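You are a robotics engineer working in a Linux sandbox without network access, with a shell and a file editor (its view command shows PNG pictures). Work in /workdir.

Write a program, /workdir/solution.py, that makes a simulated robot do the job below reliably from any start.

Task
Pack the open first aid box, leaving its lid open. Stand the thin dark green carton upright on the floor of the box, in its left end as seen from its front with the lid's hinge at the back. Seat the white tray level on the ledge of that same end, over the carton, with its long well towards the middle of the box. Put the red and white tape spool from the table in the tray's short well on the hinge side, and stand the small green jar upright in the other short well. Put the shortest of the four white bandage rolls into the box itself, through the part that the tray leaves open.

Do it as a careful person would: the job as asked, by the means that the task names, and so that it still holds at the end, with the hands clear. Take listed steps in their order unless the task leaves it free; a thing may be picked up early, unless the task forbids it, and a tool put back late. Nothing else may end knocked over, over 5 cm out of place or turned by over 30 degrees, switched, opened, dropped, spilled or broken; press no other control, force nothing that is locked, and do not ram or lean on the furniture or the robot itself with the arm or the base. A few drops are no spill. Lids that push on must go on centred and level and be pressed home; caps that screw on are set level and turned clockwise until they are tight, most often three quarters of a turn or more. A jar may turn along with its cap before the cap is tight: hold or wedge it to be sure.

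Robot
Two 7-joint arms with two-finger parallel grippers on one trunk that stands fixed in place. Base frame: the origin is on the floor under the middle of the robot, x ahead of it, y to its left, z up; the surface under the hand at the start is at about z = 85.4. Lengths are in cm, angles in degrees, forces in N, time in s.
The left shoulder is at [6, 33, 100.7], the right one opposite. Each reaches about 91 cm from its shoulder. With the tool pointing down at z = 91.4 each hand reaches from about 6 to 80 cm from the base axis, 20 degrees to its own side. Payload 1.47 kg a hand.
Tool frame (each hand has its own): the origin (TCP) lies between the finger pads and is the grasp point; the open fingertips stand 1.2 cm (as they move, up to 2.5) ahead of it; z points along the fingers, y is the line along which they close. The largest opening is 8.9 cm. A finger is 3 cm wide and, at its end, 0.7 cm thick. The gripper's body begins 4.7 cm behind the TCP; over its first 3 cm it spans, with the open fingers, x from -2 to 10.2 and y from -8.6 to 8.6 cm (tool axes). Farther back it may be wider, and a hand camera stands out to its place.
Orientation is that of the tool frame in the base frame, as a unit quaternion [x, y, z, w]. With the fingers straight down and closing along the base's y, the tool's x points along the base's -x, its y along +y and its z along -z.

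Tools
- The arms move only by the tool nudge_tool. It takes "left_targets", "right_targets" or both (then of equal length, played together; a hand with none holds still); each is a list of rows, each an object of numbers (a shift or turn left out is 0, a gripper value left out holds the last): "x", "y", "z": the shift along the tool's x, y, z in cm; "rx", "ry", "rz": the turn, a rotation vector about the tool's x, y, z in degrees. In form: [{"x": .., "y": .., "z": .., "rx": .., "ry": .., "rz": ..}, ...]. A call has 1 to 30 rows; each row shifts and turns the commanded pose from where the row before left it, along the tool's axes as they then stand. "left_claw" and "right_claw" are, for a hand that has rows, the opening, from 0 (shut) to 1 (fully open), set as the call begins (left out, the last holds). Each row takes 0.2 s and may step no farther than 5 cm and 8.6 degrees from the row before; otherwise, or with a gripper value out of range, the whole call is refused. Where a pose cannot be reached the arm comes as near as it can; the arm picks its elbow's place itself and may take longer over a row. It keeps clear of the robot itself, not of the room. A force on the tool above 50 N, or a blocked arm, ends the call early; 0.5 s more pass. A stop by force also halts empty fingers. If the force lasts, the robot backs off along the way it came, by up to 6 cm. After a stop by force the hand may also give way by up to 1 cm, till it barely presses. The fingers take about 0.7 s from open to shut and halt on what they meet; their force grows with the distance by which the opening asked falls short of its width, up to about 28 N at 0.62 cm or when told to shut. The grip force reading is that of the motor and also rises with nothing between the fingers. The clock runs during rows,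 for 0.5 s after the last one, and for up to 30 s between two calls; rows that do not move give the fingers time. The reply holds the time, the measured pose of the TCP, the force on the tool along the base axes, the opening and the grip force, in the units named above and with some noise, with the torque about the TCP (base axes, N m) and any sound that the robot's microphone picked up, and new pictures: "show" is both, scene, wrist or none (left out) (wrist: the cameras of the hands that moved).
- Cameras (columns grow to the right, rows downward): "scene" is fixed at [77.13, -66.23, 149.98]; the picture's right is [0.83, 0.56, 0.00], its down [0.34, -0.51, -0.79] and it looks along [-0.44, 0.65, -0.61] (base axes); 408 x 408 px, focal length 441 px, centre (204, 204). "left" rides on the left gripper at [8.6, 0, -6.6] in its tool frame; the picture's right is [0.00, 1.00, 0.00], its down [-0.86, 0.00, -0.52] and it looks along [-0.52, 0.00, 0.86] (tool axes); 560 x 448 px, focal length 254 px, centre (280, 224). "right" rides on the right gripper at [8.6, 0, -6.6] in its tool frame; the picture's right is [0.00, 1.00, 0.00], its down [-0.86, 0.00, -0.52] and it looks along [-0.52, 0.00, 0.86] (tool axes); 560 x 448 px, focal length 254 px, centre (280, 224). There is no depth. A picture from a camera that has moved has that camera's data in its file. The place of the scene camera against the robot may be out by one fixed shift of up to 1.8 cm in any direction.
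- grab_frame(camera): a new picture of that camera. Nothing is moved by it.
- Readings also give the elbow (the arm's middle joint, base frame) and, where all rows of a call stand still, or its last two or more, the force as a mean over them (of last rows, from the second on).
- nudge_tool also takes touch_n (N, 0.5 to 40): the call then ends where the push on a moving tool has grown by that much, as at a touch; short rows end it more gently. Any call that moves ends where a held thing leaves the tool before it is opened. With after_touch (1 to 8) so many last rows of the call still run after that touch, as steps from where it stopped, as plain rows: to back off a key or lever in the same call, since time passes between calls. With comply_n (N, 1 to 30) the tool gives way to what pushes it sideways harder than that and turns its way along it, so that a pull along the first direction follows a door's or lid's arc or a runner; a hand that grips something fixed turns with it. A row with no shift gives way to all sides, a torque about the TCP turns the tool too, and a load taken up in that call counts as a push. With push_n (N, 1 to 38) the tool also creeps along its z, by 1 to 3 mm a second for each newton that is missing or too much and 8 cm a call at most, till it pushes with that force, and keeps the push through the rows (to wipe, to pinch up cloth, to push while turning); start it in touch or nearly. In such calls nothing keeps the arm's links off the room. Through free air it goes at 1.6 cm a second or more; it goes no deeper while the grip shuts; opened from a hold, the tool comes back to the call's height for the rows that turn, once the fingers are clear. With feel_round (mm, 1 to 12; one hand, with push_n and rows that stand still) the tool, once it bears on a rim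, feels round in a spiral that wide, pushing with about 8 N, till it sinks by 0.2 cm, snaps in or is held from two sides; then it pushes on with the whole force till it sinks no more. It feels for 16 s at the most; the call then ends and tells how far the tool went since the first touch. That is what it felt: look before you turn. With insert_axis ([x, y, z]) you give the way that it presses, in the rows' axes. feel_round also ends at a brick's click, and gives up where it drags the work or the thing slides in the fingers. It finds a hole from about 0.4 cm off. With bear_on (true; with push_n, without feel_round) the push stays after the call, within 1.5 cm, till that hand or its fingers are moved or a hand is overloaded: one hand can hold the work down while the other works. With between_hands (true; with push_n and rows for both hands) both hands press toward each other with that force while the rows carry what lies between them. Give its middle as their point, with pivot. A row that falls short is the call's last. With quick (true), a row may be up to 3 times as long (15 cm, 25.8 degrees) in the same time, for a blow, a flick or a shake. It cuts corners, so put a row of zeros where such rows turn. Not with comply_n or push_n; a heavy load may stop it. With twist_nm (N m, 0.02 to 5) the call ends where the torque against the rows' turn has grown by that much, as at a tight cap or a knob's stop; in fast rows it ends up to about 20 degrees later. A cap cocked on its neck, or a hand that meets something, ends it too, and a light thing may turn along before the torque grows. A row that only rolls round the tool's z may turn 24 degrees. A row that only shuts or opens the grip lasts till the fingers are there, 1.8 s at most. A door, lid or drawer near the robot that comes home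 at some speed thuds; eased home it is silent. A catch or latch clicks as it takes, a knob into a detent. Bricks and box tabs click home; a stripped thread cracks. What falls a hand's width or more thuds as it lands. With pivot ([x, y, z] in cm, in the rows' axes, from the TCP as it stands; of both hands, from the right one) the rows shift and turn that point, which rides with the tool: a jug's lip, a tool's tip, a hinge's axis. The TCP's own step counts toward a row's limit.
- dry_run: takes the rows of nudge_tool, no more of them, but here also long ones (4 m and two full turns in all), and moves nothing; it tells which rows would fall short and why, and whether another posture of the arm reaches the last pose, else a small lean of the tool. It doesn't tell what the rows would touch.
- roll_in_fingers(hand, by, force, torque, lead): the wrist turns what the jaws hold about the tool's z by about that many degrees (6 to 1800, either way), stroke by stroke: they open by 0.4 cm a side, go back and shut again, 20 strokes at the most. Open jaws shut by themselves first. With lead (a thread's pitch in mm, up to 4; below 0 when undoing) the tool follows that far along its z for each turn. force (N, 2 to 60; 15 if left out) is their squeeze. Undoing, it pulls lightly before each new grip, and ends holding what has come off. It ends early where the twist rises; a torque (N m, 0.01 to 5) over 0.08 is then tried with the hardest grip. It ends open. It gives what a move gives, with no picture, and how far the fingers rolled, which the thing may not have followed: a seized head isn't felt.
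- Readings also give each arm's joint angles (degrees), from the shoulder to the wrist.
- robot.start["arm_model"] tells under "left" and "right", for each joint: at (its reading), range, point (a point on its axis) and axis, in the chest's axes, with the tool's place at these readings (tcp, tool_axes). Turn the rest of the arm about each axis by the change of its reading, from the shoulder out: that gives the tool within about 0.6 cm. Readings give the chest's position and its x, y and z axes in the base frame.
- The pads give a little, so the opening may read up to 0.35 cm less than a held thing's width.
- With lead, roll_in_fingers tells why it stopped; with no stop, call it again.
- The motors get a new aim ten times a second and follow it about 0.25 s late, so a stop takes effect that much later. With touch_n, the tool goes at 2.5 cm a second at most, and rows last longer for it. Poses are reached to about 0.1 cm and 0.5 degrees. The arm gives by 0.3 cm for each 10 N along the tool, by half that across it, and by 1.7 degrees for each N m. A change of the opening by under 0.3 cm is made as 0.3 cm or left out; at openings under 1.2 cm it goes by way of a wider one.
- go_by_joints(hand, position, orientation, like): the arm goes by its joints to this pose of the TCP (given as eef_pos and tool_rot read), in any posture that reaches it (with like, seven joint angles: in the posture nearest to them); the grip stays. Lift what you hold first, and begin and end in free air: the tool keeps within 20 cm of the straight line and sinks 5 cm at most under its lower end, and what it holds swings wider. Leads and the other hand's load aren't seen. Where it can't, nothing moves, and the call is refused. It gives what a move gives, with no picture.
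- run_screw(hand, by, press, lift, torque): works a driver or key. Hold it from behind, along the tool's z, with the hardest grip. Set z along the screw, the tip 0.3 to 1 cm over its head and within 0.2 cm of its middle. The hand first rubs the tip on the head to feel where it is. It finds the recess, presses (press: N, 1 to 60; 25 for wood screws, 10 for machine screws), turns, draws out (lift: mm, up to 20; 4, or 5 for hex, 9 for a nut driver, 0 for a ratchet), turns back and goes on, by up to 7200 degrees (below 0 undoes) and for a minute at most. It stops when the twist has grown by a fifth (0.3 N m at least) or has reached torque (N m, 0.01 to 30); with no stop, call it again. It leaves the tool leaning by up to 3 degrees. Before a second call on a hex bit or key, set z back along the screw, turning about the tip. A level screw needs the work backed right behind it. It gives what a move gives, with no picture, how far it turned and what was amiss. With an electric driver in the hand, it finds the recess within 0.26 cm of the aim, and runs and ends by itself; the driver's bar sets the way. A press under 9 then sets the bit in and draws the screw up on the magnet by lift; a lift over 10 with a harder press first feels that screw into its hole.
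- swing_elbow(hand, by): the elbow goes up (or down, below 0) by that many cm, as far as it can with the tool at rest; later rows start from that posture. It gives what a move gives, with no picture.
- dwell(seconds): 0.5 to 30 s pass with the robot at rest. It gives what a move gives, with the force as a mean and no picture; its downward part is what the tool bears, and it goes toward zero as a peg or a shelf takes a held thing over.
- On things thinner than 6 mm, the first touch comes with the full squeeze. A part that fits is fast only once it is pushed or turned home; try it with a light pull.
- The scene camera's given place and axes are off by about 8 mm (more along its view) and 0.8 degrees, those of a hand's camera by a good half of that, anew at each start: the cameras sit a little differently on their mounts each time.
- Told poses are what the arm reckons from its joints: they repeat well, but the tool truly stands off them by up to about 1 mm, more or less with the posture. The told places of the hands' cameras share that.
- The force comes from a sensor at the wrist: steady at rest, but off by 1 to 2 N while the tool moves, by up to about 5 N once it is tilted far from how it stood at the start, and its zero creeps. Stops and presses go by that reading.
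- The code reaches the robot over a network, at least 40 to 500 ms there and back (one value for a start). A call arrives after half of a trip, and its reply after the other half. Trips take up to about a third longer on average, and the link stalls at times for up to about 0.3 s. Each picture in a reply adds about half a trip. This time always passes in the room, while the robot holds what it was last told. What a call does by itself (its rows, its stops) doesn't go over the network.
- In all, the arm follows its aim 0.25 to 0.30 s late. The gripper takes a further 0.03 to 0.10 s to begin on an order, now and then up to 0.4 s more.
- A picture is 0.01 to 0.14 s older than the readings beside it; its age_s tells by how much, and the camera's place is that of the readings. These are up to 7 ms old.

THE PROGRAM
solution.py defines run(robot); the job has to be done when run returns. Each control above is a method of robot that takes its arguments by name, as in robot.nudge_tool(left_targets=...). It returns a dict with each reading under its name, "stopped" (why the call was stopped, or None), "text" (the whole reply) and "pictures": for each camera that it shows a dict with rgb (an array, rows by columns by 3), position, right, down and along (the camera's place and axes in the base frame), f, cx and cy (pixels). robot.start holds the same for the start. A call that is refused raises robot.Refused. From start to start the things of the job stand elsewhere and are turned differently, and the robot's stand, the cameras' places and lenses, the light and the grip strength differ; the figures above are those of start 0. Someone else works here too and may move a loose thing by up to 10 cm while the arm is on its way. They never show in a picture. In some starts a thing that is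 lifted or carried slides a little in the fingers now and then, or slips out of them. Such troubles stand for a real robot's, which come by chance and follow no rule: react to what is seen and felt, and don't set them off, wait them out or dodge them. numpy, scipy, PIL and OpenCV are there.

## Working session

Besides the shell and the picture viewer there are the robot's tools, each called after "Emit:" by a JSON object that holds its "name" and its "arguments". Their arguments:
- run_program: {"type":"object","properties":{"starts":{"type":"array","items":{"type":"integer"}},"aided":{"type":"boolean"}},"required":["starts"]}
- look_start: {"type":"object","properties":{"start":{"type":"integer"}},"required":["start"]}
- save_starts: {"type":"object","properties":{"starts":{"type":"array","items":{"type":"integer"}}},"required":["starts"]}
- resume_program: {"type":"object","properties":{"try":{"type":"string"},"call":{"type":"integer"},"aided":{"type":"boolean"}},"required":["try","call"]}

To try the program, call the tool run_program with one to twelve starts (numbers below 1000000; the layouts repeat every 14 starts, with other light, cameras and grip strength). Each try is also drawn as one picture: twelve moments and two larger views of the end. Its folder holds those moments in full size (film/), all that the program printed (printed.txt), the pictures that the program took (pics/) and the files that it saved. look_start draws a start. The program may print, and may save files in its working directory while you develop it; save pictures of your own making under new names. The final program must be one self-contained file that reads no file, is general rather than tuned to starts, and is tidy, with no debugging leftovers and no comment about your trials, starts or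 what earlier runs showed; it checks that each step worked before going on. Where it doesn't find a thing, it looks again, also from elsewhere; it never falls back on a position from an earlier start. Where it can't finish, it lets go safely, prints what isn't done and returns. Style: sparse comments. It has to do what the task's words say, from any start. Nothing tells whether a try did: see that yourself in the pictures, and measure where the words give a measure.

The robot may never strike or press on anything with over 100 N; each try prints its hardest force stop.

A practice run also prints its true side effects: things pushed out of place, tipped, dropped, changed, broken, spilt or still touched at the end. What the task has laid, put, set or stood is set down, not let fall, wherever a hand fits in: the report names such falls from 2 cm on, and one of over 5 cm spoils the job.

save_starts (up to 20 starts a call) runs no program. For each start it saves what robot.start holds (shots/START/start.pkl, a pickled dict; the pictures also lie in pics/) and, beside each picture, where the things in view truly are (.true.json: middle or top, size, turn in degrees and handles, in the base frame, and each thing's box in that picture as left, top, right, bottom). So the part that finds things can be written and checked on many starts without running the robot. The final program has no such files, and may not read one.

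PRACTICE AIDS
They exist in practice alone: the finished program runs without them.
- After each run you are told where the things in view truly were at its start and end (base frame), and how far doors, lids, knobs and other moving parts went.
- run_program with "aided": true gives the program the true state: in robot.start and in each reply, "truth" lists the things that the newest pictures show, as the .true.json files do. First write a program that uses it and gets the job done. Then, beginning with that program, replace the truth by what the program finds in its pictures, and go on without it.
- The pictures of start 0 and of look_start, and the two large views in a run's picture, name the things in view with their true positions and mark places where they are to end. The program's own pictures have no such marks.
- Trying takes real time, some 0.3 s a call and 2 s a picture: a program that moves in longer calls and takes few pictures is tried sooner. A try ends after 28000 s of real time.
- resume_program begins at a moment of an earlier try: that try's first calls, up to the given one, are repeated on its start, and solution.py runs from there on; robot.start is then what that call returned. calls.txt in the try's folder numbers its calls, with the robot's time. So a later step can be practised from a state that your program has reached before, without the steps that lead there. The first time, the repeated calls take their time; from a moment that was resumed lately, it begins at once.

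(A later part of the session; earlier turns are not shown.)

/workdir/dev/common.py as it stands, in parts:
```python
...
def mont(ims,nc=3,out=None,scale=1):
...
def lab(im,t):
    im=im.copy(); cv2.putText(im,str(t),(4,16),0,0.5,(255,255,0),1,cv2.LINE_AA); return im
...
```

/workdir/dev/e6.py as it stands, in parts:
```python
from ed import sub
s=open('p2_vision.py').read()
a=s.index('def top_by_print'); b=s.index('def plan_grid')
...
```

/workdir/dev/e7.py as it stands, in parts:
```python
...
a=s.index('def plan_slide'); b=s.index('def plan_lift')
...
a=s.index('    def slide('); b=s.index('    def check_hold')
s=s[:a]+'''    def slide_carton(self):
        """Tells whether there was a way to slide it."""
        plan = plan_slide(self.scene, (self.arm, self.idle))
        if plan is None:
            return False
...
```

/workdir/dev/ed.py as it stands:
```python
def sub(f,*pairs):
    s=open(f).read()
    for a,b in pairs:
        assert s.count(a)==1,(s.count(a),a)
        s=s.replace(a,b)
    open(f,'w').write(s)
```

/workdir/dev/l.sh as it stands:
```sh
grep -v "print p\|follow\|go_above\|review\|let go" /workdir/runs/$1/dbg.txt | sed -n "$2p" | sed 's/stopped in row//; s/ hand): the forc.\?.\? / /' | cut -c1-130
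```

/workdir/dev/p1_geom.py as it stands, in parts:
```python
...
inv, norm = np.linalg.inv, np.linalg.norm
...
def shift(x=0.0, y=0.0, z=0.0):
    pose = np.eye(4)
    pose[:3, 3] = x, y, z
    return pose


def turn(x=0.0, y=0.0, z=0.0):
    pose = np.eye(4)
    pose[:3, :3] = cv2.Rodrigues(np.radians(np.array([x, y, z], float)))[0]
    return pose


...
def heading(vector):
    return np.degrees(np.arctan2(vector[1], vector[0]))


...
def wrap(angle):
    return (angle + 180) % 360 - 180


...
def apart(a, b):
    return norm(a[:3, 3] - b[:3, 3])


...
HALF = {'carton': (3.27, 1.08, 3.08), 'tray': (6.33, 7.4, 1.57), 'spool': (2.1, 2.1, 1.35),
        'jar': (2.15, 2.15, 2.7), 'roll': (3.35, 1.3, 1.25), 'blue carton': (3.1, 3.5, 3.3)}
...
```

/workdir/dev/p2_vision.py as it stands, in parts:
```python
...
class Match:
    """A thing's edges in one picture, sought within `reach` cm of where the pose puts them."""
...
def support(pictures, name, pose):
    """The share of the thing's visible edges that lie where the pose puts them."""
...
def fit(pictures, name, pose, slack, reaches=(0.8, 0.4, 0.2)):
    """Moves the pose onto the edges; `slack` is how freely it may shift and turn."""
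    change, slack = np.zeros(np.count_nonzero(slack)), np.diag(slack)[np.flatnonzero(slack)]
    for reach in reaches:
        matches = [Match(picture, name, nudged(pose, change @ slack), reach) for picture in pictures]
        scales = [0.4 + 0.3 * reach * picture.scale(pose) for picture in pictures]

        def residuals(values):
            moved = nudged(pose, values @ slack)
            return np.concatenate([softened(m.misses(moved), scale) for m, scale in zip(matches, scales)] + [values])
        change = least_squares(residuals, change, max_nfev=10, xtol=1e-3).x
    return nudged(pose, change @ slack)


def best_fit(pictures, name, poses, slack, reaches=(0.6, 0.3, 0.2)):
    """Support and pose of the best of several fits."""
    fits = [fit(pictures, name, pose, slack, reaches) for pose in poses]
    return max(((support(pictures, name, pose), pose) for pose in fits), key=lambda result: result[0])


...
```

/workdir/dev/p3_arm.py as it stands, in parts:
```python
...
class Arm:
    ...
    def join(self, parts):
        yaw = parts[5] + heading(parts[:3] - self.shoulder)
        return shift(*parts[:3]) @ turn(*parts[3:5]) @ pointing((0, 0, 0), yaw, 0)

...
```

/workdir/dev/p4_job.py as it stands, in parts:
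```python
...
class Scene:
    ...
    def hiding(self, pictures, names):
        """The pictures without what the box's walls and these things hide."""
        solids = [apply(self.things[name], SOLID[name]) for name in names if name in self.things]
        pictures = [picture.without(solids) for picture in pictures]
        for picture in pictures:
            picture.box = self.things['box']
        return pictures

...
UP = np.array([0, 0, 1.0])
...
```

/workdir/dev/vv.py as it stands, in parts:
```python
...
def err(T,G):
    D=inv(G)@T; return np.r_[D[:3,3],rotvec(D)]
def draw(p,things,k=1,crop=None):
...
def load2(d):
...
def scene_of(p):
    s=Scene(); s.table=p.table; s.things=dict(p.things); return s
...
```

```bash
cd /workdir/dev; sed -n 14,32p ../runs/025_start89/dbg.txt | cut -c1-140; for s in 81 86 88 90; do echo == $s; grep -A7 -m1 "sight ('tray'" ../runs/025_start$s/dbg.txt | cut -c1-150; done
cat > t45.py <<'E'
from vv import *
R=[]
for d in sorted(glob.glob('/workdir/runs/02[35]_*')+glob.glob('/workdir/runs/018_*')):
    r=[]
    for k,p in enumerate(load2(d)):
        if 'review' in p.tag and len(r)<6:
            s=scene_of(p); r.append((k,))
    R.append((d[-11:],r))
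print([x for x in R if '89' in x[0]])
E
python t45.py
```

```text
   print p15 carton 2 [62.46, 1.24, 88.21] yaw 86.7 tilt 0.0
[101s p15 cpu2.1] sight ('carton', 2, '[62.46, 1.24, 88.21] yaw 86.7 tilt 0.0')
[109s p17 cpu0.8] sight ('tray', 2, '[33.96, -7.87, 86.4] yaw -43.2 tilt 0.0')
[135s p22 cpu0.9] sight ('tray', 2, False)
[141s p24 cpu0.8] sight ('tray', 4, '[42.82, -4.36, 86.4] yaw -41.5 tilt 0.0')
[146s p25 cpu0.0] follow ('tray', '[42.79, -4.37, 86.4] yaw -41.6 tilt 0.0')
[150s p26 cpu0.0] follow ('tray', '[42.79, -4.31, 86.4] yaw -41.5 tilt 0.0')
[152s p26 cpu0.2] pick ('tray', 'right', '[43.45, -4.92, 88.34] yaw 138.5 tilt 160.0', 0.28, 25.1)
[156s p26 cpu0.1] go_above (False, '[62.32, 0.4, 97.69] yaw 86.8 tilt 160.0')
[162s p27 cpu0.1] go_above (True, '[33.84, -8.68, 88.26] yaw 80.1 tilt 160.3')
   STOP stopped in row 10 (right hand): the forc tray [33.92, -8.74, 88.44] yaw 79.9 tilt 160.0 [-0.1, -0.2, -0.5] [0.0, -0.3, 0.6] [0.12, 0
   let go tray [33.92, -8.74, 88.44] yaw 79.9 tilt 160.0
[186s p31 cpu0.9] sight ('tray', 2, '[34.11, -7.92, 86.4] yaw -99.9 tilt 0.0')
[189s p32 cpu0.0] follow ('tray', '[34.1, -7.92, 86.4] yaw -100.1 tilt 0.0')
[193s p33 cpu0.0] follow ('tray', '[34.15, -7.92, 86.4] yaw -100.0 tilt 0.0')
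[195s p33 cpu0.2] pick ('tray', 'right', '[33.97, -8.74, 88.34] yaw 80.1 tilt 160.0', 0.28, 24.5)
[200s p33 cpu0.1] go_above (False, '[62.45, 0.36, 97.61] yaw 86.7 tilt 160.0')
[206s p34 cpu0.1] go_above (True, '[33.8, -8.73, 88.17] yaw 80.1 tilt 160.0')
   STOP stopped in row 9 (right hand): the force tray [33.83, -8.7, 88.39] yaw 80.1 tilt 159.6 [0.1, -0.2, -0.3] [0.2, -0.3, 0.1] [0.01, 0.0
== 81
[149s p23 cpu0.8] sight ('tray', 2, '[36.95, 6.14, 86.66] yaw -157.3 tilt 0.0')
[154s p24 cpu0.0] follow ('tray', '[36.9, 6.1, 86.66] yaw -157.3 tilt 0.0')
   STOP stopped in row 8 (left hand): the force  None [36.92, 6.1, 90.47] yaw -157.2 tilt 179.8 [0.1, 0.1, 0.1] [0.2, -0.1, 0.9] [0.02, 0.02, 0.0]
[180s p28 cpu0.9] sight ('tray', 2, '[39.33, 10.77, 86.66] yaw -155.9 tilt 0.0')
[186s p29 cpu0.0] follow ('tray', '[39.33, 10.76, 86.66] yaw -155.9 tilt 0.0')
[190s p30 cpu0.0] follow ('tray', '[39.32, 10.74, 86.66] yaw -156.0 tilt 0.0')
[192s p30 cpu0.2] pick ('tray', 'left', '[38.57, 10.43, 88.61] yaw 24.1 tilt 160.0', 0.28, 24.7)
[197s p30 cpu0.1] go_above (False, '[57.09, 8.11, 97.89] yaw 93.0 tilt 160.0')
== 86
[105s p17 cpu0.9] sight ('tray', 2, '[33.36, 4.46, 85.9] yaw -2.4 tilt 0.0')
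[110s p18 cpu0.0] follow ('tray', '[33.4, 4.44, 85.9] yaw -2.3 tilt 0.0')
   STOP stopped in row 7 (left hand): the force  None [33.44, 4.39, 89.93] yaw -2.2 tilt 179.9 [-0.4, 0.5, 0.4] [-0.6, -0.1, 0.6] [-0.03, -0.06, 0.01]
[131s p22 cpu0.8] sight ('tray', 2, '[39.6, 5.92, 85.9] yaw -4.0 tilt 0.0')
[136s p23 cpu0.0] follow ('tray', '[39.68, 5.81, 85.9] yaw -3.7 tilt 0.0')
[139s p24 cpu0.0] follow ('tray', '[39.72, 5.82, 85.9] yaw -3.7 tilt 0.0')
[141s p24 cpu0.2] pick ('tray', 'left', '[39.18, 5.95, 87.7] yaw -4.0 tilt 170.0', 0.3, 18.0)
[146s p24 cpu0.1] go_above (False, '[62.13, 9.76, 96.95] yaw -93.3 tilt 170.0')
== 88
[108s p17 cpu0.9] sight ('tray', 2, '[28.05, 5.81, 86.98] yaw 44.1 tilt 0.0')
[115s p18 cpu0.0] follow ('tray', '[28.09, 5.91, 86.98] yaw 44.1 tilt 0.0')
   STOP stopped in row 7 (left hand): the force  None [28.2, 5.8, 90.81] yaw 44.0 tilt 179.7 [-0.1, 0.3, -0.3] [-0.4, 0.7, 2.6] [-0.03, -0.02, 0.0]
[135s p22 cpu0.9] sight ('tray', 2, '[29.98, -1.68, 86.98] yaw 36.9 tilt 0.0')
[142s p23 cpu0.0] follow ('tray', '[30.06, -1.64, 86.98] yaw 37.1 tilt 0.0')
[146s p24 cpu0.0] follow ('tray', '[30.05, -1.64, 86.98] yaw 36.9 tilt 0.0')
[147s p24 cpu0.2] pick ('tray', 'left', '[30.32, -1.42, 88.78] yaw 36.9 tilt 170.0', 0.28, 25.1)
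[154s p24 cpu0.1] go_above (False, '[54.12, 12.09, 98.04] yaw -83.4 tilt 170.0')
== 90
[108s p17 cpu0.9] sight ('tray', 2, '[38.17, 4.94, 86.18] yaw 177.2 tilt 0.0')
[129s p22 cpu0.9] sight ('tray', 2, '[39.6, 12.3, 86.18] yaw 178.9 tilt 0.0')
[134s p23 cpu0.0] follow ('tray', '[39.63, 12.32, 86.18] yaw 179.1 tilt 0.0')
[138s p24 cpu0.0] follow ('tray', '[39.62, 12.3, 86.18] yaw 179.1 tilt 0.0')
[139s p24 cpu0.2] pick ('tray', 'left', '[39.17, 12.31, 87.98] yaw -1.1 tilt 170.0', 0.28, 24.5)
[145s p24 cpu0.1] go_above (False, '[59.93, 7.57, 97.28] yaw 90.1 tilt 170.0')
[145s p25 cpu0.1] review ('[59.92, 1.86, 84.61] yaw -90.0 tilt 0.0', [-0.06, -0.02, 2.14])
[147s p25 cpu0.0] go_above (False, '[59.92, 7.73, 97.55] yaw 90.4 tilt 170.8')
[('025_start89', [(12,), (26,), (33,), (40,), (47,), (54,)])]
```

```bash
cd /workdir/dev; cat > t45.py <<'E'
from vv import *
import re
ims=[]
for d in sorted(glob.glob('/workdir/runs/02[35]_*')+glob.glob('/workdir/runs/018_*')):
    ps=load2(d); L=open(d+'/dbg.txt').read(); r=[]
    for k,p in enumerate(ps):
        if 'review' in p.tag and len(r)<7:
            m=re.findall(r"p%d \S+ pick \('(\w+)'"%k,L)
            if not m: continue
            n=m[0]; s=scene_of(p); s.things[n]=p.tool@inv(ps[k-1].tool)@s.things[n]
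            v=s.hiding([p],HALF); sc,pose=best_fit(v,'box',[s.things['box']],(0.3,0.3,0,0,0,1))
            ns=Match(v[0],'box',pose,.2).sought
            r.append(f'{n[0]}{p.hand[0]} {sc:.2f}/{ns}/{apart(pose,s.things["box"]):.1f}')
            if n=='tray' and sc<.5 and len(r)<3 and '023_start82' not in d: ims.append(lab(draw(v[0],[('box',pose)]),d[-11:]+r[-1]))
    print(d[-11:],' '.join(r))
mont(ims[:4],2,'v/a.png',1)
E
python t45.py
```

```text
018_start60 cl 0.95/418/0.0 tl 0.98/128/0.0 sl 0.93/229/0.0 jl 0.93/233/0.0 rl 0.87/297/0.0
018_start61 cl 0.96/450/0.0 tl 0.96/183/0.0 sr 0.89/227/0.1 jr 0.93/240/0.1 rr 0.85/292/0.2
018_start62 cl 0.98/374/0.0 tl 0.12/74/0.4
018_start63 cl 0.95/441/0.1 tl 0.99/146/0.0 sr 0.67/179/0.2 jr 0.93/224/0.0 rr 0.84/311/0.1
018_start64 cl 0.96/407/0.1 tl 0.95/120/0.0 sl 0.89/241/0.0 jl 0.90/242/0.0 rl 0.88/322/0.1
018_start65 cl 0.95/420/0.0 tl 0.61/70/0.1 sr 0.87/214/0.1 jr 0.91/233/0.0 rr 0.88/303/0.1
018_start66 cl 0.94/416/0.0 tl 0.99/118/0.0 sr 0.79/224/0.1 jr 0.93/234/0.0 rr 0.90/305/0.1
018_start67 cl 0.96/398/0.0 tl 0.96/106/0.0 sr 0.88/217/0.0 jr 0.92/242/0.0 rr 0.89/315/0.1
018_start68 cl 0.91/473/0.0 tr 0.56/14/0.0 sr 0.89/231/0.1 jr 0.93/233/0.0 rr 0.90/296/0.1
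018_start69 cl 0.96/401/0.0 tl 0.47/62/0.0 sr 0.81/188/0.1 jr 0.67/219/0.0 rr 0.85/321/0.1
018_start70 
018_start71 cl 0.93/409/0.1 tl 0.74/87/0.1 sr 0.86/215/0.3 jr 0.95/256/0.1 rr 0.69/304/0.3
023_start72 cl 0.92/415/0.1 tl 1.00/114/0.0 sr 0.94/223/0.1 jr 0.93/246/0.0 rr 0.87/287/0.1
023_start73 cl 0.93/413/0.0 tl 0.97/119/0.0 sr 0.85/227/0.1 jr 0.91/236/0.0 rr 0.90/313/0.1
023_start74 cl 0.93/415/0.1 tl 0.99/120/0.0 sl 0.85/228/0.2 jl 0.85/255/0.1 rl 0.88/298/0.2
023_start75 cl 0.95/466/0.0 tl 0.96/199/0.1 sr 0.85/187/0.1 jr 0.87/240/0.1 rr 0.86/295/0.1
023_start76 cl 0.96/403/0.0 tl 0.66/87/0.1 sr 0.89/227/0.2 jr 0.74/274/0.0 rr 0.85/300/0.2
023_start77 cl 0.94/403/0.1 tl 0.96/108/0.0 sr 0.80/206/0.1 jr 0.81/231/0.0 rr 0.89/311/0.1
023_start78 cl 0.97/409/0.0 tl 0.98/129/0.0 sl 0.87/233/0.1 jl 0.92/251/0.1 rl 0.88/289/0.1
023_start79 cl 0.97/414/0.0 tl 0.71/79/0.1 sr 0.89/176/0.0 jr 1.00/180/0.0 rr 0.86/338/0.1
023_start80 cl 0.97/416/0.1 tl 1.00/111/0.0 sr 0.82/237/0.0 jr 0.81/243/0.0 rr 0.88/310/0.1
023_start81 cl 0.97/380/0.0 tl 0.99/112/0.0 sr 0.45/209/0.2 jr 0.46/234/0.2 rr 0.38/259/0.3 rr 0.40/262/0.3
023_start82 cl 0.73/470/0.0 tr 0.00/0/0.0 tr 0.00/0/0.0 tr 0.00/0/0.0 tr 0.20/16/0.2 tr 0.00/4/0.0 tr 0.00/0/0.0
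023_start83 cl 0.96/436/0.0 tl 0.52/61/0.0 sr 0.89/221/0.2 jr 0.93/245/0.0 rr 0.89/307/0.1
025_start81 cl 0.95/379/0.0 tl 0.60/15/0.1 sr 0.92/192/0.1 jr 0.93/212/0.0 rr 0.89/279/0.1
025_start82 cl 0.93/483/0.0 tl 0.96/175/0.0 sr 0.90/221/0.1 jr 1.00/203/0.0 rr 0.87/324/0.1
025_start84 cl 0.95/393/0.1 tl 1.00/93/0.0 tl 1.00/88/0.0 sr 0.85/222/0.1 jr 1.00/221/0.0 rr 0.89/323/0.1
025_start85 cl 0.92/459/0.0 tl 0.54/61/0.1 sr 0.85/228/0.1 jr 0.75/291/0.1 rr 0.87/287/0.2
025_start86 cl 0.93/421/0.0 tl 0.95/154/0.1 sr 0.75/199/0.2 jr 0.93/238/0.0 rr 0.85/317/0.0
025_start87 cl 0.95/390/0.0 cl 0.95/386/0.0 tl 1.00/93/0.0 sr 0.84/233/0.1 jr 0.86/263/0.1 rr 0.88/292/0.1
025_start88 cl 0.95/400/0.0 tl 0.98/104/0.0 sl 0.87/174/0.0 jl 0.95/184/0.0 rl 0.89/392/0.1
025_start89 cl 0.93/491/0.0 tr 0.28/7/0.0 tr 0.00/0/0.0 tr 0.00/0/0.0 tr 0.00/0/0.0 tr 0.00/0/0.0 tr 0.16/4/0.0
025_start90 cl 0.94/404/0.0 tl 0.90/40/0.1 sr 0.90/220/0.0 jr 0.96/263/0.0 rr 0.89/326/0.1
025_start91 cl 0.91/422/0.1 tl 0.76/111/0.1 sr 0.84/184/0.3 jr 0.99/188/0.1 rr 0.88/313/0.1
025_start92 cl 0.95/420/0.0 tl 0.97/118/0.0 sl 0.84/199/0.1 jl 0.93/223/0.0 rl 0.86/295/0.1
025_start93 cl 0.94/423/0.0 tl 0.68/62/0.2 sr 0.80/217/0.1 jr 0.93/239/0.1 rr 0.87/291/0.1
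```

View /workdir/dev/v/a.png

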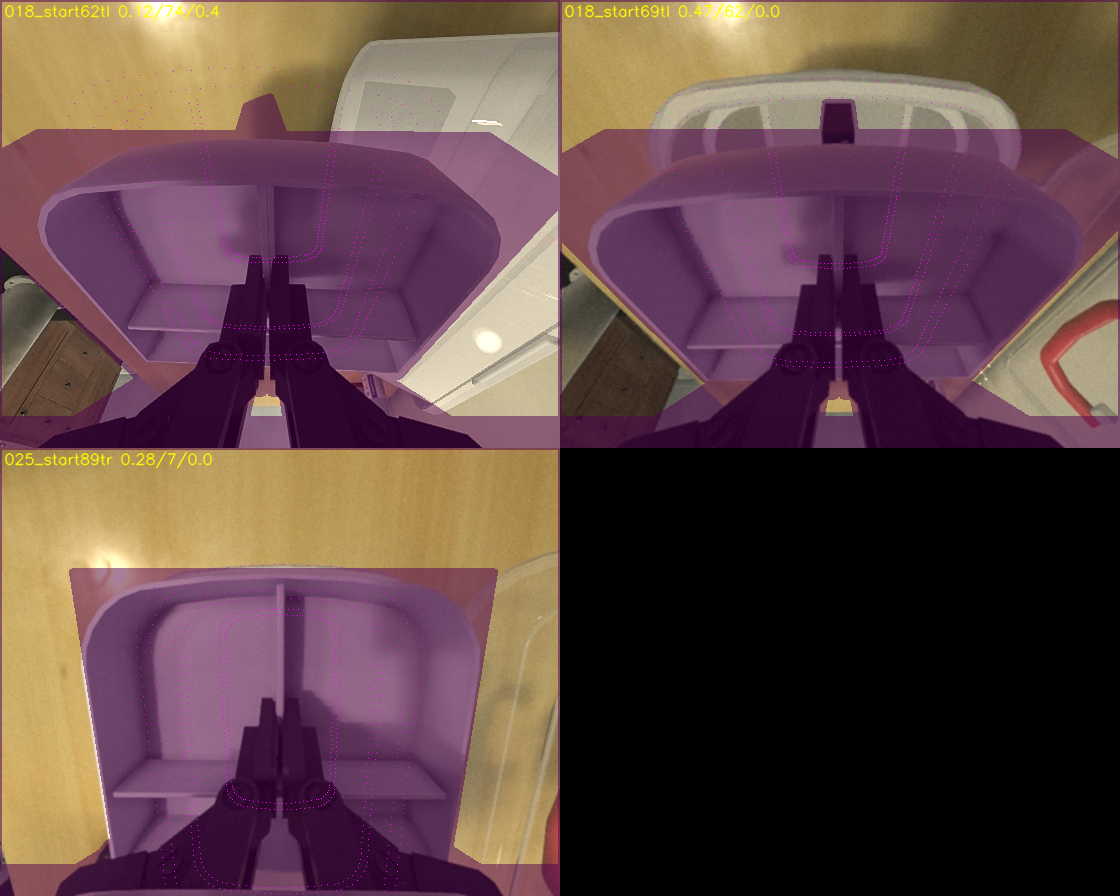

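```bash
cd /workdir/dev; grep -v "print p\|follow" ../runs/025_start84/dbg.txt | sed -n 4,40p | sed 's/stopped in row//; s/ hand): the forc.\?.\? / /'| cut -c1-150; echo;  grep -v "print p\|follow" ../runs/025_start87/dbg.txt | sed -n 4,36p | sed 's/stopped in row//; s/ hand): the forc.\?.\? / /'| cut -c1-150
```

```text
[80s p10 cpu0.4] sight ('carton', 2, '[35.91, 11.9, 87.59] yaw -6.6 tilt 0.0')
[92s p12 cpu0.2] pick ('carton', 'left', '[35.91, 11.9, 90.4] yaw -6.6 tilt 180.0', 2.17, 16.3)
   STOP  8 (left hand): the held t carton [35.92, 12.05, 104.65] yaw -6.9 tilt 179.7 [-0.3, 0.3, -0.4] [-0.4, 0.4, -0.6] [-0.05, -0.08, 0.01]
   let go carton [35.92, 12.05, 104.65] yaw -6.9 tilt 179.7
[118s p16 cpu0.4] sight ('carton', 2, '[37.11, 11.71, 87.59] yaw -6.0 tilt 0.0')
[130s p18 cpu0.2] pick ('carton', 'left', '[37.11, 11.71, 90.4] yaw -6.0 tilt 180.0', 2.17, 16.3)
[136s p18 cpu0.1] go_above (False, '[58.39, 1.85, 90.76] yaw -112.5 tilt 180.0')
[136s p19 cpu0.0] review ('[58.13, -4.47, 84.51] yaw -92.5 tilt 0.0', [-0.03, -0.0, 2.87])
[136s p19 cpu0.0] go_above (False, '[58.39, 1.8, 90.76] yaw -112.5 tilt 180.0')
   STOP  11 (left carton [58.46, 1.82, 90.75] yaw -112.8 tilt 179.9 [-0.1, -0.1, -0.6] [-0.3, -0.4, 0.1] [0.02, -0.1, 0.02]
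   let go carton [58.46, 1.82, 90.75] yaw -112.8 tilt 179.9
[158s p21 cpu1.4] sight ('carton', 2, '[58.39, 1.73, 87.89] yaw 66.7 tilt 0.0')
[167s p23 cpu0.8] sight ('tray', 2, '[33.18, -4.83, 86.08] yaw 33.8 tilt 0.0')
[181s p25 cpu0.2] pick ('tray', 'left', '[33.18, -4.83, 87.65] yaw 33.8 tilt 180.0', 0.27, 24.5)
   STOP  4 (left hand): the held t tray [33.16, -4.77, 95.73] yaw 33.8 tilt 179.5 [-0.2, 0.5, 0.0] [-0.4, 0.3, -0.6] [-0.02, -0.07, 0.03]
   let go tray [33.16, -4.77, 95.73] yaw 33.8 tilt 179.5
[206s p29 cpu0.8] sight ('tray', 2, '[33.21, -4.91, 86.08] yaw 33.8 tilt 0.0')
[221s p31 cpu0.2] pick ('tray', 'left', '[33.21, -4.91, 87.65] yaw 33.8 tilt 180.0', 0.27, 25.1)
[228s p31 cpu0.1] go_above (False, '[58.38, 1.78, 96.89] yaw -92.5 tilt 180.0')
[228s p32 cpu0.1] review ('[58.14, -4.43, 84.51] yaw -92.5 tilt 0.0', [-0.45, -0.43, 2.0])
[231s p32 cpu0.0] go_above (False, '[57.95, 1.34, 97.34] yaw -92.9 tilt 178.6')
   STOP  5 (left tray [57.96, 1.33, 99.97] yaw -92.6 tilt 178.9 [-0.5, -0.1, -1.1] [0.1, 0.1, 0.3] [0.05, 0.01, 0.0]
   STOP  3 (left tray [57.94, 1.31, 99.92] yaw -92.6 tilt 178.8 [0.1, 0.1, 0.3] [-0.1, -0.6, 1.4] [0.16, 0.03, 0.01]
   STOP  3 (left tray [57.92, 1.31, 99.93] yaw -92.6 tilt 178.9 [-0.1, -0.6, 1.4] [-0.8, 0.3, 1.0] [0.1, -0.01, 0.0]
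[242s p32 cpu0.1] go_above (True, '[33.0, -5.4, 88.09] yaw -60.0 tilt 178.6')
   STOP  13 (left tray [33.06, -5.39, 87.76] yaw -59.8 tilt 178.5 [-0.7, 0.1, -0.7] [-0.2, -0.3, 0.2] [0.09, -0.04, 0.01]
   let go tray [33.06, -5.39, 87.76] yaw -59.8 tilt 178.5
[272s p36 cpu0.8] sight ('tray', 2, '[33.09, -5.46, 86.08] yaw -59.7 tilt 0.0')
[284s p38 cpu0.2] pick ('tray', 'left', '[33.09, -5.46, 87.65] yaw -59.7 tilt 180.0', 0.27, 24.8)
[289s p38 cpu0.1] go_above (False, '[58.38, 1.78, 96.9] yaw -92.5 tilt 180.0')
[289s p39 cpu0.1] review ('[58.16, -4.42, 84.51] yaw -92.5 tilt 0.0', [-0.28, 0.13, 2.28])
[292s p39 cpu0.0] go_above (False, '[58.57, 1.48, 97.62] yaw -92.6 tilt 178.6')
   STOP  12 (left tray [58.53, 1.47, 97.53] yaw -92.4 tilt 178.5 [-0.1, 0.0, -0.6] [-1.4, -0.1, 0.2] [0.0, -0.11, -0.02]
   let go tray [58.53, 1.47, 97.53] yaw -92.4 tilt 178.5
[308s p41 cpu0.4] sight ('tray', 2, '[58.57, 1.46, 95.18] yaw -92.5 tilt 0.4')
[319s p43 cpu0.2] sight ('spool', 2, '[48.45, -29.82, 85.86] yaw 0.1 tilt 0.0')
[330s p45 cpu0.1] pick ('spool', 'right', '[47.64, -29.83, 87.6] yaw 0.1 tilt 160.0', 4.1, 21.4)

[71s p10 cpu0.5] sight ('carton', 2, '[37.47, 9.2, 87.83] yaw 28.1 tilt 0.0')
[82s p12 cpu0.2] pick ('carton', 'left', '[37.47, 9.2, 90.65] yaw 28.1 tilt 180.0', 2.16, 16.2)
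   STOP  10 (left hand): the held  carton [38.53, 8.57, 106.32] yaw 21.0 tilt 179.7 [-0.2, -0.1, 0.0] [-0.2, -0.4, 0.0] [0.05, -0.01, 0.0]
   let go carton [38.53, 8.57, 106.32] yaw 21.0 tilt 179.7
[103s p16 cpu0.3] sight ('carton', 2, '[39.95, 4.84, 85.83] yaw 24.5 tilt 90.0')
[116s p18 cpu0.2] pick ('carton', 'left', '[39.83, 5.11, 87.31] yaw -65.5 tilt 180.0', 6.48, 16.7)
   STOP  18 (left hand): the held  carton [37.89, 8.18, 92.7] yaw 32.5 tilt 179.5 [0.0, 0.0, 0.0] [0.4, 0.0, 0.0] [-0.01, 0.06, -0.01]
   let go carton [37.89, 8.18, 92.7] yaw 32.5 tilt 179.5
[140s p22 cpu0.3] sight ('carton', 2, '[38.45, 7.75, 85.83] yaw 107.5 tilt 90.0')
[156s p24 cpu0.2] pick ('carton', 'left', '[38.3, 7.23, 87.31] yaw 17.5 tilt 180.0', 6.48, 16.1)
[160s p24 cpu0.1] go_above (True, '[37.35, 8.99, 87.39] yaw 60.0 tilt 180.0')
   STOP  11 (left carton [37.43, 8.98, 87.4] yaw 60.0 tilt 179.9 [-0.1, -0.2, -0.4] [-0.3, 0.3, 0.4] [-0.04, -0.04, 0.0]
   let go carton [37.43, 8.98, 87.4] yaw 60.0 tilt 179.9
[175s p26 cpu0.5] sight ('carton', 2, '[37.55, 9.2, 85.83] yaw 150.2 tilt 90.0')
[188s p28 cpu0.2] pick ('carton', 'left', '[38.1, 10.15, 87.66] yaw -119.8 tilt 135.0', 6.48, 15.8)
[195s p28 cpu0.1] go_above (True, '[39.18, 9.82, 88.98] yaw 20.0 tilt 135.0')
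   STOP  11 (left carton [39.14, 9.78, 89.05] yaw 19.8 tilt 134.8 [0.5, -0.2, -0.5] [0.6, -0.3, 0.3] [0.02, 0.1, -0.03]
   let go carton [39.14, 9.78, 89.05] yaw 19.8 tilt 134.8
[210s p30 cpu0.6] sight ('carton', 2, '[37.41, 9.1, 87.83] yaw 110.0 tilt 0.0')
[219s p32 cpu0.2] pick ('carton', 'left', '[37.41, 9.1, 90.65] yaw -70.0 tilt 180.0', 2.16, 16.8)
[224s p32 cpu0.1] go_above (False, '[57.39, -0.6, 91.05] yaw -115.2 tilt 180.0')
[224s p33 cpu0.0] review ('[56.86, -6.78, 84.75] yaw -95.2 tilt 0.0', [-0.09, -0.0, 2.92])
[224s p33 cpu0.0] go_above (False, '[57.39, -0.58, 91.05] yaw -115.2 tilt 180.0')
   STOP  14 (left carton [57.42, -0.64, 93.38] yaw -115.3 tilt 179.7 [0.0, -0.3, -0.3] [0.1, -0.2, 0.0] [0.02, -0.05, -0.02]
   STOP  3 (left carton [57.42, -0.64, 93.38] yaw -115.3 tilt 179.7 [0.1, -0.2, 0.0] [0.1, -0.2, 0.5] [0.04, -0.02, -0.01]
   STOP  3 (left carton [57.42, -0.64, 93.38] yaw -115.3 tilt 179.7 [0.1, -0.2, 0.5] [0.1, -0.2, 0.3] [0.05, -0.01, -0.01]
[238s p33 cpu0.1] go_above (True, '[37.54, 9.14, 90.75] yaw -40.0 tilt 180.0')
   STOP  5 (left carton [37.55, 9.07, 93.08] yaw -40.1 tilt 179.7 [-0.2, -0.3, -0.1] [0.0, -0.5, -0.5] [0.07, 0.0, -0.01]
   STOP  2 (left carton [37.55, 9.06, 93.08] yaw -40.1 tilt 179.7 [0.0, -0.5, -0.5] [0.0, -0.3, 0.2] [0.04, 0.0, -0.01]
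   STOP  3 (left carton [37.53, 9.08, 93.08] yaw -40.1 tilt 179.7 [0.0, -0.3, 0.2] [0.0, -0.2, -0.5] [0.0, -0.01, -0.02]
   let go carton [37.53, 9.08, 93.08] yaw -40.1 tilt 179.7
[262s p37 cpu0.5] sight ('carton', 2, '[37.43, 9.11, 87.83] yaw -40.0 tilt 0.0')
[271s p39 cpu0.2] pick ('carton', 'left', '[37.43, 9.11, 90.65] yaw -40.0 tilt 180.0', 2.16, 15.6)
```

```bash
cd /workdir/dev; cat > t46.py <<'E'
from vv import *
import re
ims=[]
for d in sorted(glob.glob('/workdir/runs/02[35]_*')+glob.glob('/workdir/runs/01[18]_*')):
    ps=load2(d); L=open(d+'/dbg.txt').read(); c=0
    for k,p in enumerate(ps):
        if 'review' in p.tag and re.findall(r"p%d \S+ pick \('tray'"%k,L) and c<2:
            c+=1
            pose=p.tool@inv(ps[k-1].tool)@p.things['tray']
            sc,seen=best_fit([p],'tray',[shift(z=-z) @ pose for z in (0, 0.7, 1.4)], (0.3, 0.3, 0.7, 2, 2, 1))
            e=err(seen,pose)
            if abs(e[:3]).max()>.2 or sc<.7: print(d[-11:],k,'%.2f %.2f'%(support([p],'tray',pose),sc),e)
            if '025_start84' in d: ims+=[draw(p,[('tray',pose)]),draw(p,[('tray',seen)])]
mont(ims[:4],2,'v/a.png',1)
E
python t46.py
```

```text
011_start29 19 0.57 0.59 [-0.03  0.09 -0.03 -0.32  0.11 -0.07]
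011_start32 19 0.66 0.67 [-0.01  0.06 -0.01  0.39 -0.13 -0.32]
011_start34 19 0.62 0.68 [-0.04  0.07 -0.02 -0.03 -0.18  0.59]
011_start35 29 0.28 0.63 [ 0.01 -0.08 -0.75  0.61  1.99 -0.36]
011_start36 19 0.61 0.64 [ 0.03  0.11 -0.01 -0.77  0.04 -0.08]
011_start37 19 0.37 0.67 [ 0.04 -0.   -0.63  0.16  0.94  0.09]
011_start38 19 0.13 0.70 [ 0.14  0.04 -0.4   0.53  1.3  -0.17]
011_start39 19 0.47 0.58 [ 0.01 -0.05  0.01  0.1   0.07 -1.19]
011_start41 25 0.13 0.62 [ 0.06  0.09 -0.54  0.3   1.01  0.12]
018_start60 19 0.56 0.64 [-0.05  0.02  0.   -0.19  0.61 -0.38]
018_start61 19 0.45 0.89 [ 0.01 -0.03 -0.29 -0.13  1.03  0.31]
018_start62 37 0.35 0.61 [-0.03  0.17 -0.49  2.21  0.15 -0.46]
018_start63 19 0.70 0.69 [-0.02  0.13 -0.03 -0.6  -0.22 -0.19]
018_start64 23 0.56 0.65 [ 0.03  0.15  0.07 -0.62 -0.37  0.25]
018_start65 19 0.65 0.66 [ 0.06 -0.    0.04  0.34 -0.38  0.09]
018_start66 21 0.18 0.70 [-0.06  0.05 -0.51 -0.35  1.06 -0.52]
018_start69 19 0.59 0.60 [ 0.03  0.02  0.   -0.02 -0.25 -0.2 ]
018_start71 19 0.28 0.64 [ 0.08  0.02 -1.41  0.11  3.55  0.76]
023_start74 19 0.68 0.69 [-0.03  0.01 -0.05 -0.58  0.04  0.09]
023_start76 19 0.48 0.68 [ 0.07 -0.06  0.05 -0.12 -0.33  0.04]
023_start77 19 0.58 0.59 [ 0.05  0.12 -0.01 -0.65 -0.24  0.3 ]
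023_start78 19 0.63 0.69 [-0.01  0.04  0.02 -0.66  0.19 -0.41]
023_start79 19 0.49 0.69 [ 0.07 -0.09 -0.03 -0.7  -0.3  -0.33]
023_start80 19 0.58 0.65 [-0.08  0.01  0.03  0.37  0.12  0.1 ]
023_start81 29 0.64 0.70 [-0.08  0.06 -0.07  0.06 -0.2  -0.28]
023_start82 26 0.30 0.92 [ 0.    0.05 -0.42 -0.54  1.14 -0.44]
023_start83 19 0.58 0.66 [ 0.03  0.06 -0.04  0.07 -0.33 -0.33]
025_start84 31 0.50 0.51 [-0.1  -0.03 -0.1   0.37 -0.05  0.41]
025_start84 38 0.23 0.60 [-0.44  0.32 -1.05 -0.24  1.87  0.15]
025_start85 25 0.47 0.60 [ 0.02  0.09 -0.07 -0.24 -0.12  0.03]
025_start86 24 0.18 0.81 [-0.05 -0.04 -0.63 -0.38  1.55  0.77]
025_start87 52 0.23 0.71 [ 0.01  0.16 -0.48 -0.17  1.12 -0.27]
025_start88 24 0.19 0.63 [-0.03 -0.06 -0.59  0.14  1.33 -0.74]
025_start90 24 0.37 0.84 [ 0.04 -0.02 -0.28 -0.3   0.92 -0.35]
025_start92 19 0.71 0.68 [-0.04  0.07  0.03 -0.24  0.15 -0.44]
025_start93 19 0.51 0.65 [ 0.03 -0.07  0.01 -0.06 -0.33 -0.24]
```

View /workdir/dev/v/a.png

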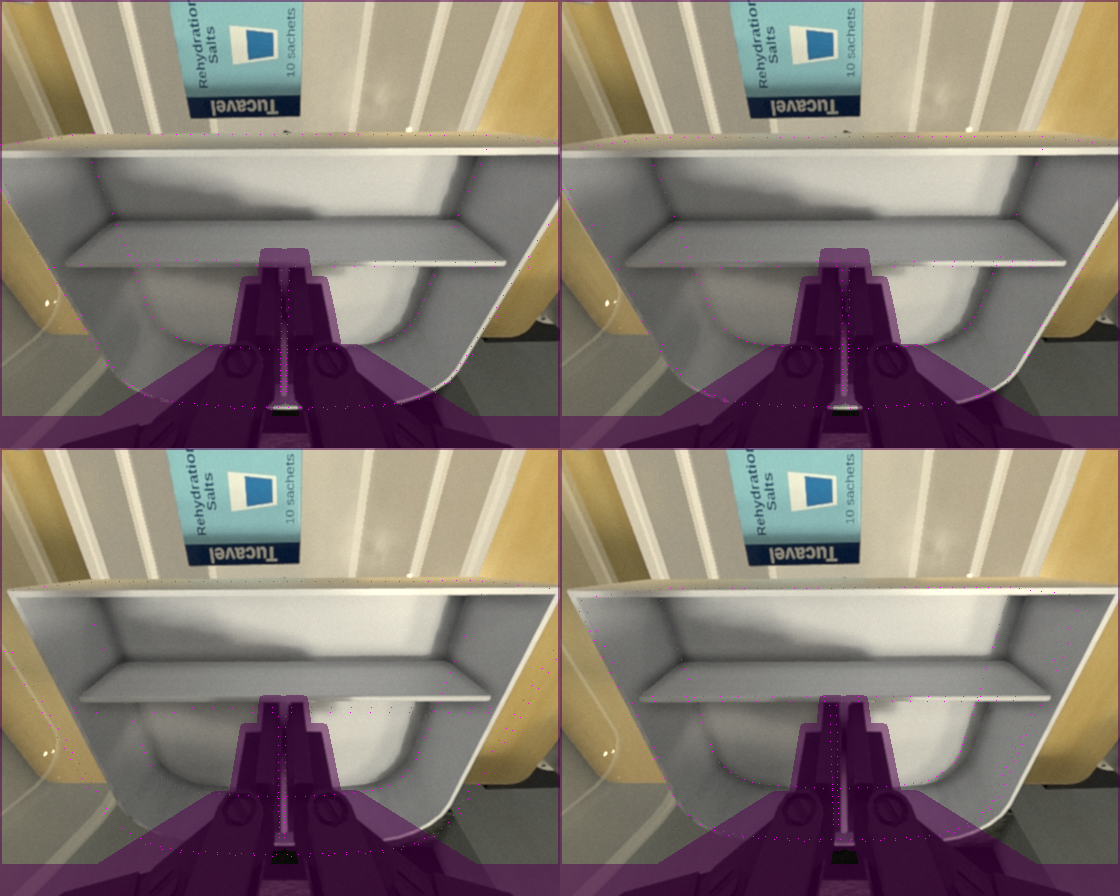

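```bash
cd /workdir/dev; python - <<'E'
from ed import sub
sub('p2_vision.py',('''    """Moves the pose onto the edges; `slack` is how freely it may shift and turn."""
    change, slack = np.zeros(np.count_nonzero(slack)), np.diag(slack)[np.flatnonzero(slack)]
''','''    """Moves the pose onto the edges; `slack` is how freely it may shift and turn, by axis or as a list of motions."""
    slack = np.array(slack) if np.ndim(slack) == 2 else np.diag(slack)[np.flatnonzero(slack)]
    change = np.zeros(len(slack))
'''))
E
cat > t46.py <<'E'
from vv import *
import re
rng=np.random.default_rng(0); A=[]
for d in sorted(glob.glob('/workdir/runs/02[35]_*')+glob.glob('/workdir/runs/01[18]_*')):
    ps=load2(d); L=open(d+'/dbg.txt').read(); c=0
    for k,p in enumerate(ps):
        if 'review' in p.tag and re.findall(r"p%d \S+ pick \('tray'"%k,L) and c<3:
            c+=1
            ih=inv(ps[k-1].tool)@p.things['tray']; ih[1,3]=0
            pose=p.tool@ih; pose=pose@turn(z=-wrap(2*(heading(pose[:3,1])-heading(p.tool[:3,1])))/2)
            y=p.tool[:3,1]; slack=[np.r_[.7*UP,0,0,0],np.r_[.2*np.cross(y,UP),0,0,0],np.r_[0,0,0,2*y]]
            R=[]
            for t in range(4):
                q=pose@shift(rng.normal()*.05,0,rng.normal()*.05)
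                sc,seen=best_fit([p],'tray',[shift(z=-z) @ q for z in (0, 0.5, 1, 1.5)], slack); R.append(np.r_[sc,err(seen,pose)[[0,2,4]]])
            R=np.array(R); A.append(R[0])
            if abs(R[:,1:3]).max()>.2 or R[:,0].min()<.55: print(d[-11:],k,R.mean(0),np.ptp(R,axis=0))
print(len(A))
E
python t46.py
```

```text
011_start35 29 [ 0.6   0.08 -0.7   2.06] [0.01 0.04 0.01 0.02]
011_start37 19 [ 0.67  0.08 -0.66  1.19] [0.   0.   0.01 0.14]
011_start38 19 [ 0.71  0.15 -0.4   1.43] [0.01 0.01 0.   0.06]
011_start39 19 [ 0.52  0.03  0.04 -0.13] [0.03 0.05 0.02 0.08]
011_start41 25 [ 0.61  0.05 -0.55  0.92] [0.   0.   0.   0.01]
018_start61 19 [ 0.87  0.01 -0.29  1.04] [0.01 0.   0.   0.02]
018_start62 37 [ 0.46  0.05 -0.79  0.45] [0.   0.   0.   0.05]
018_start66 21 [ 0.7  -0.05 -0.52  1.  ] [0.01 0.01 0.01 0.04]
018_start71 19 [ 0.64  0.09 -1.41  3.58] [0.01 0.   0.01 0.13]
023_start82 26 [ 0.89  0.   -0.41  1.04] [0.   0.   0.   0.07]
023_start82 40 [ 0.87  0.06 -0.42  1.17] [0.   0.   0.   0.06]
025_start84 31 [ 0.56 -0.36 -0.11 -0.39] [0.05 0.41 0.03 0.64]
025_start84 38 [ 0.59 -0.29 -0.69  0.99] [0.07 0.16 0.03 0.22]
025_start85 25 [ 0.55 -0.   -0.05 -0.27] [0.03 0.01 0.   0.04]
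025_start86 24 [ 0.79 -0.05 -0.63  1.51] [0.01 0.01 0.   0.18]
025_start87 52 [ 0.72  0.   -0.49  1.06] [0.01 0.01 0.   0.02]
025_start88 24 [ 0.6   0.02 -0.57  0.96] [0.11 0.07 0.02 0.09]
025_start90 24 [ 0.79  0.04 -0.25  0.8 ] [0.03 0.01 0.01 0.25]
51
```

```bash
cd /workdir/dev; sed -i 's/np.r_\[.2\*np.cross(y,UP),0,0,0\],//' t46.py; python t46.py
```

```text
011_start29 19 [ 0.57  0.02 -0.03  0.35] [0.04 0.09 0.   0.46]
011_start35 29 [ 0.62 -0.   -0.73  2.18] [0.01 0.07 0.02 0.16]
011_start37 19 [ 0.61  0.01 -0.65  0.94] [0.09 0.15 0.01 0.68]
011_start38 19 [ 0.62  0.01 -0.42  1.3 ] [0.12 0.15 0.01 0.3 ]
011_start39 19 [ 0.53  0.03  0.04 -0.14] [0.05 0.08 0.02 0.1 ]
011_start41 25 [ 0.58 -0.01 -0.55  0.86] [0.07 0.09 0.01 0.23]
018_start60 19 [ 0.57 -0.02  0.02  0.57] [0.04 0.05 0.01 0.03]
018_start61 19 [ 0.84 -0.01 -0.29  1.08] [0.11 0.09 0.   0.17]
018_start62 37 [ 0.42 -0.04 -0.49 -0.71] [0.07 0.15 0.62 2.32]
018_start66 21 [ 0.61 -0.   -0.51  1.04] [0.1  0.19 0.04 0.24]
018_start71 19 [ 0.63  0.06 -1.4   3.55] [0.02 0.05 0.01 0.18]
023_start79 19 [ 0.53 -0.06  0.03 -0.82] [0.13 0.22 0.02 0.7 ]
023_start80 19 [0.58 0.04 0.05 0.29] [0.1  0.11 0.01 0.2 ]
023_start82 26 [ 0.86 -0.04 -0.42  0.73] [0.03 0.02 0.01 0.2 ]
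023_start82 31 [ 0.77  0.01  0.03 -0.26] [0.39 0.21 0.03 1.02]
023_start82 40 [ 0.71 -0.04 -0.42  0.03] [0.19 0.07 0.01 1.15]
023_start83 19 [ 0.6  -0.05 -0.05 -0.48] [0.14 0.17 0.   0.29]
025_start84 38 [ 0.5   0.01 -0.62  0.9 ] [0.09 0.11 0.09 1.44]
025_start85 25 [ 0.54  0.01 -0.05 -0.24] [0.08 0.1  0.01 0.18]
025_start86 24 [ 0.78  0.02 -0.61  0.82] [0.02 0.03 0.01 0.2 ]
025_start87 52 [ 0.7   0.03 -0.48  1.09] [0.09 0.12 0.02 0.18]
025_start88 24 [ 0.59 -0.   -0.57  0.98] [0.09 0.16 0.03 0.14]
025_start89 40 [ 0.64 -0.01  0.2  -1.8 ] [0.13 0.09 0.01 1.21]
025_start90 24 [ 0.72 -0.01 -0.26  0.87] [0.16 0.1  0.02 0.67]
025_start93 19 [ 0.54 -0.05  0.04 -0.59] [0.03 0.05 0.01 0.14]
51
```

```bash
cd /workdir/dev; sed -i 's/slack=\[np.r_\[.7\*UP,0,0,0\],/slack=[np.r_[.7*UP,0,0,0],np.r_[.05*np.cross(y,UP),0,0,0],/' t46.py; python t46.py
```

```text
011_start35 29 [ 0.61  0.05 -0.71  2.08] [0.   0.01 0.   0.09]
011_start37 19 [ 0.67  0.07 -0.65  1.13] [0.01 0.03 0.01 0.25]
011_start38 19 [ 0.69  0.12 -0.4   1.45] [0.01 0.03 0.01 0.06]
011_start39 19 [ 0.52  0.04  0.04 -0.17] [0.01 0.04 0.01 0.07]
011_start41 25 [ 0.61  0.05 -0.55  0.93] [0.01 0.01 0.   0.03]
018_start61 19 [ 0.87  0.01 -0.29  1.04] [0.01 0.   0.   0.01]
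018_start62 37 [ 0.46  0.04 -0.79  0.39] [0.03 0.03 0.01 0.1 ]
018_start66 21 [ 0.68 -0.04 -0.51  1.  ] [0.05 0.06 0.01 0.06]
018_start71 19 [ 0.64  0.08 -1.41  3.56] [0.   0.01 0.   0.17]
023_start82 26 [ 0.9   0.   -0.41  1.  ] [0.   0.   0.   0.05]
023_start82 40 [ 0.87  0.06 -0.42  1.15] [0.   0.   0.   0.11]
025_start84 31 [ 0.55 -0.03 -0.09 -0.  ] [0.01 0.02 0.01 0.07]
025_start84 38 [ 0.55 -0.09 -0.65  1.16] [0.05 0.04 0.01 0.13]
025_start85 25 [ 0.54  0.   -0.05 -0.25] [0.02 0.03 0.   0.1 ]
025_start86 24 [ 0.8  -0.04 -0.63  1.42] [0.   0.01 0.   0.24]
025_start87 52 [ 0.73  0.   -0.49  1.05] [0.02 0.04 0.01 0.13]
025_start88 24 [ 0.59  0.01 -0.57  0.99] [0.04 0.08 0.02 0.04]
025_start90 24 [ 0.79  0.04 -0.25  0.84] [0.04 0.01 0.01 0.32]
51
```

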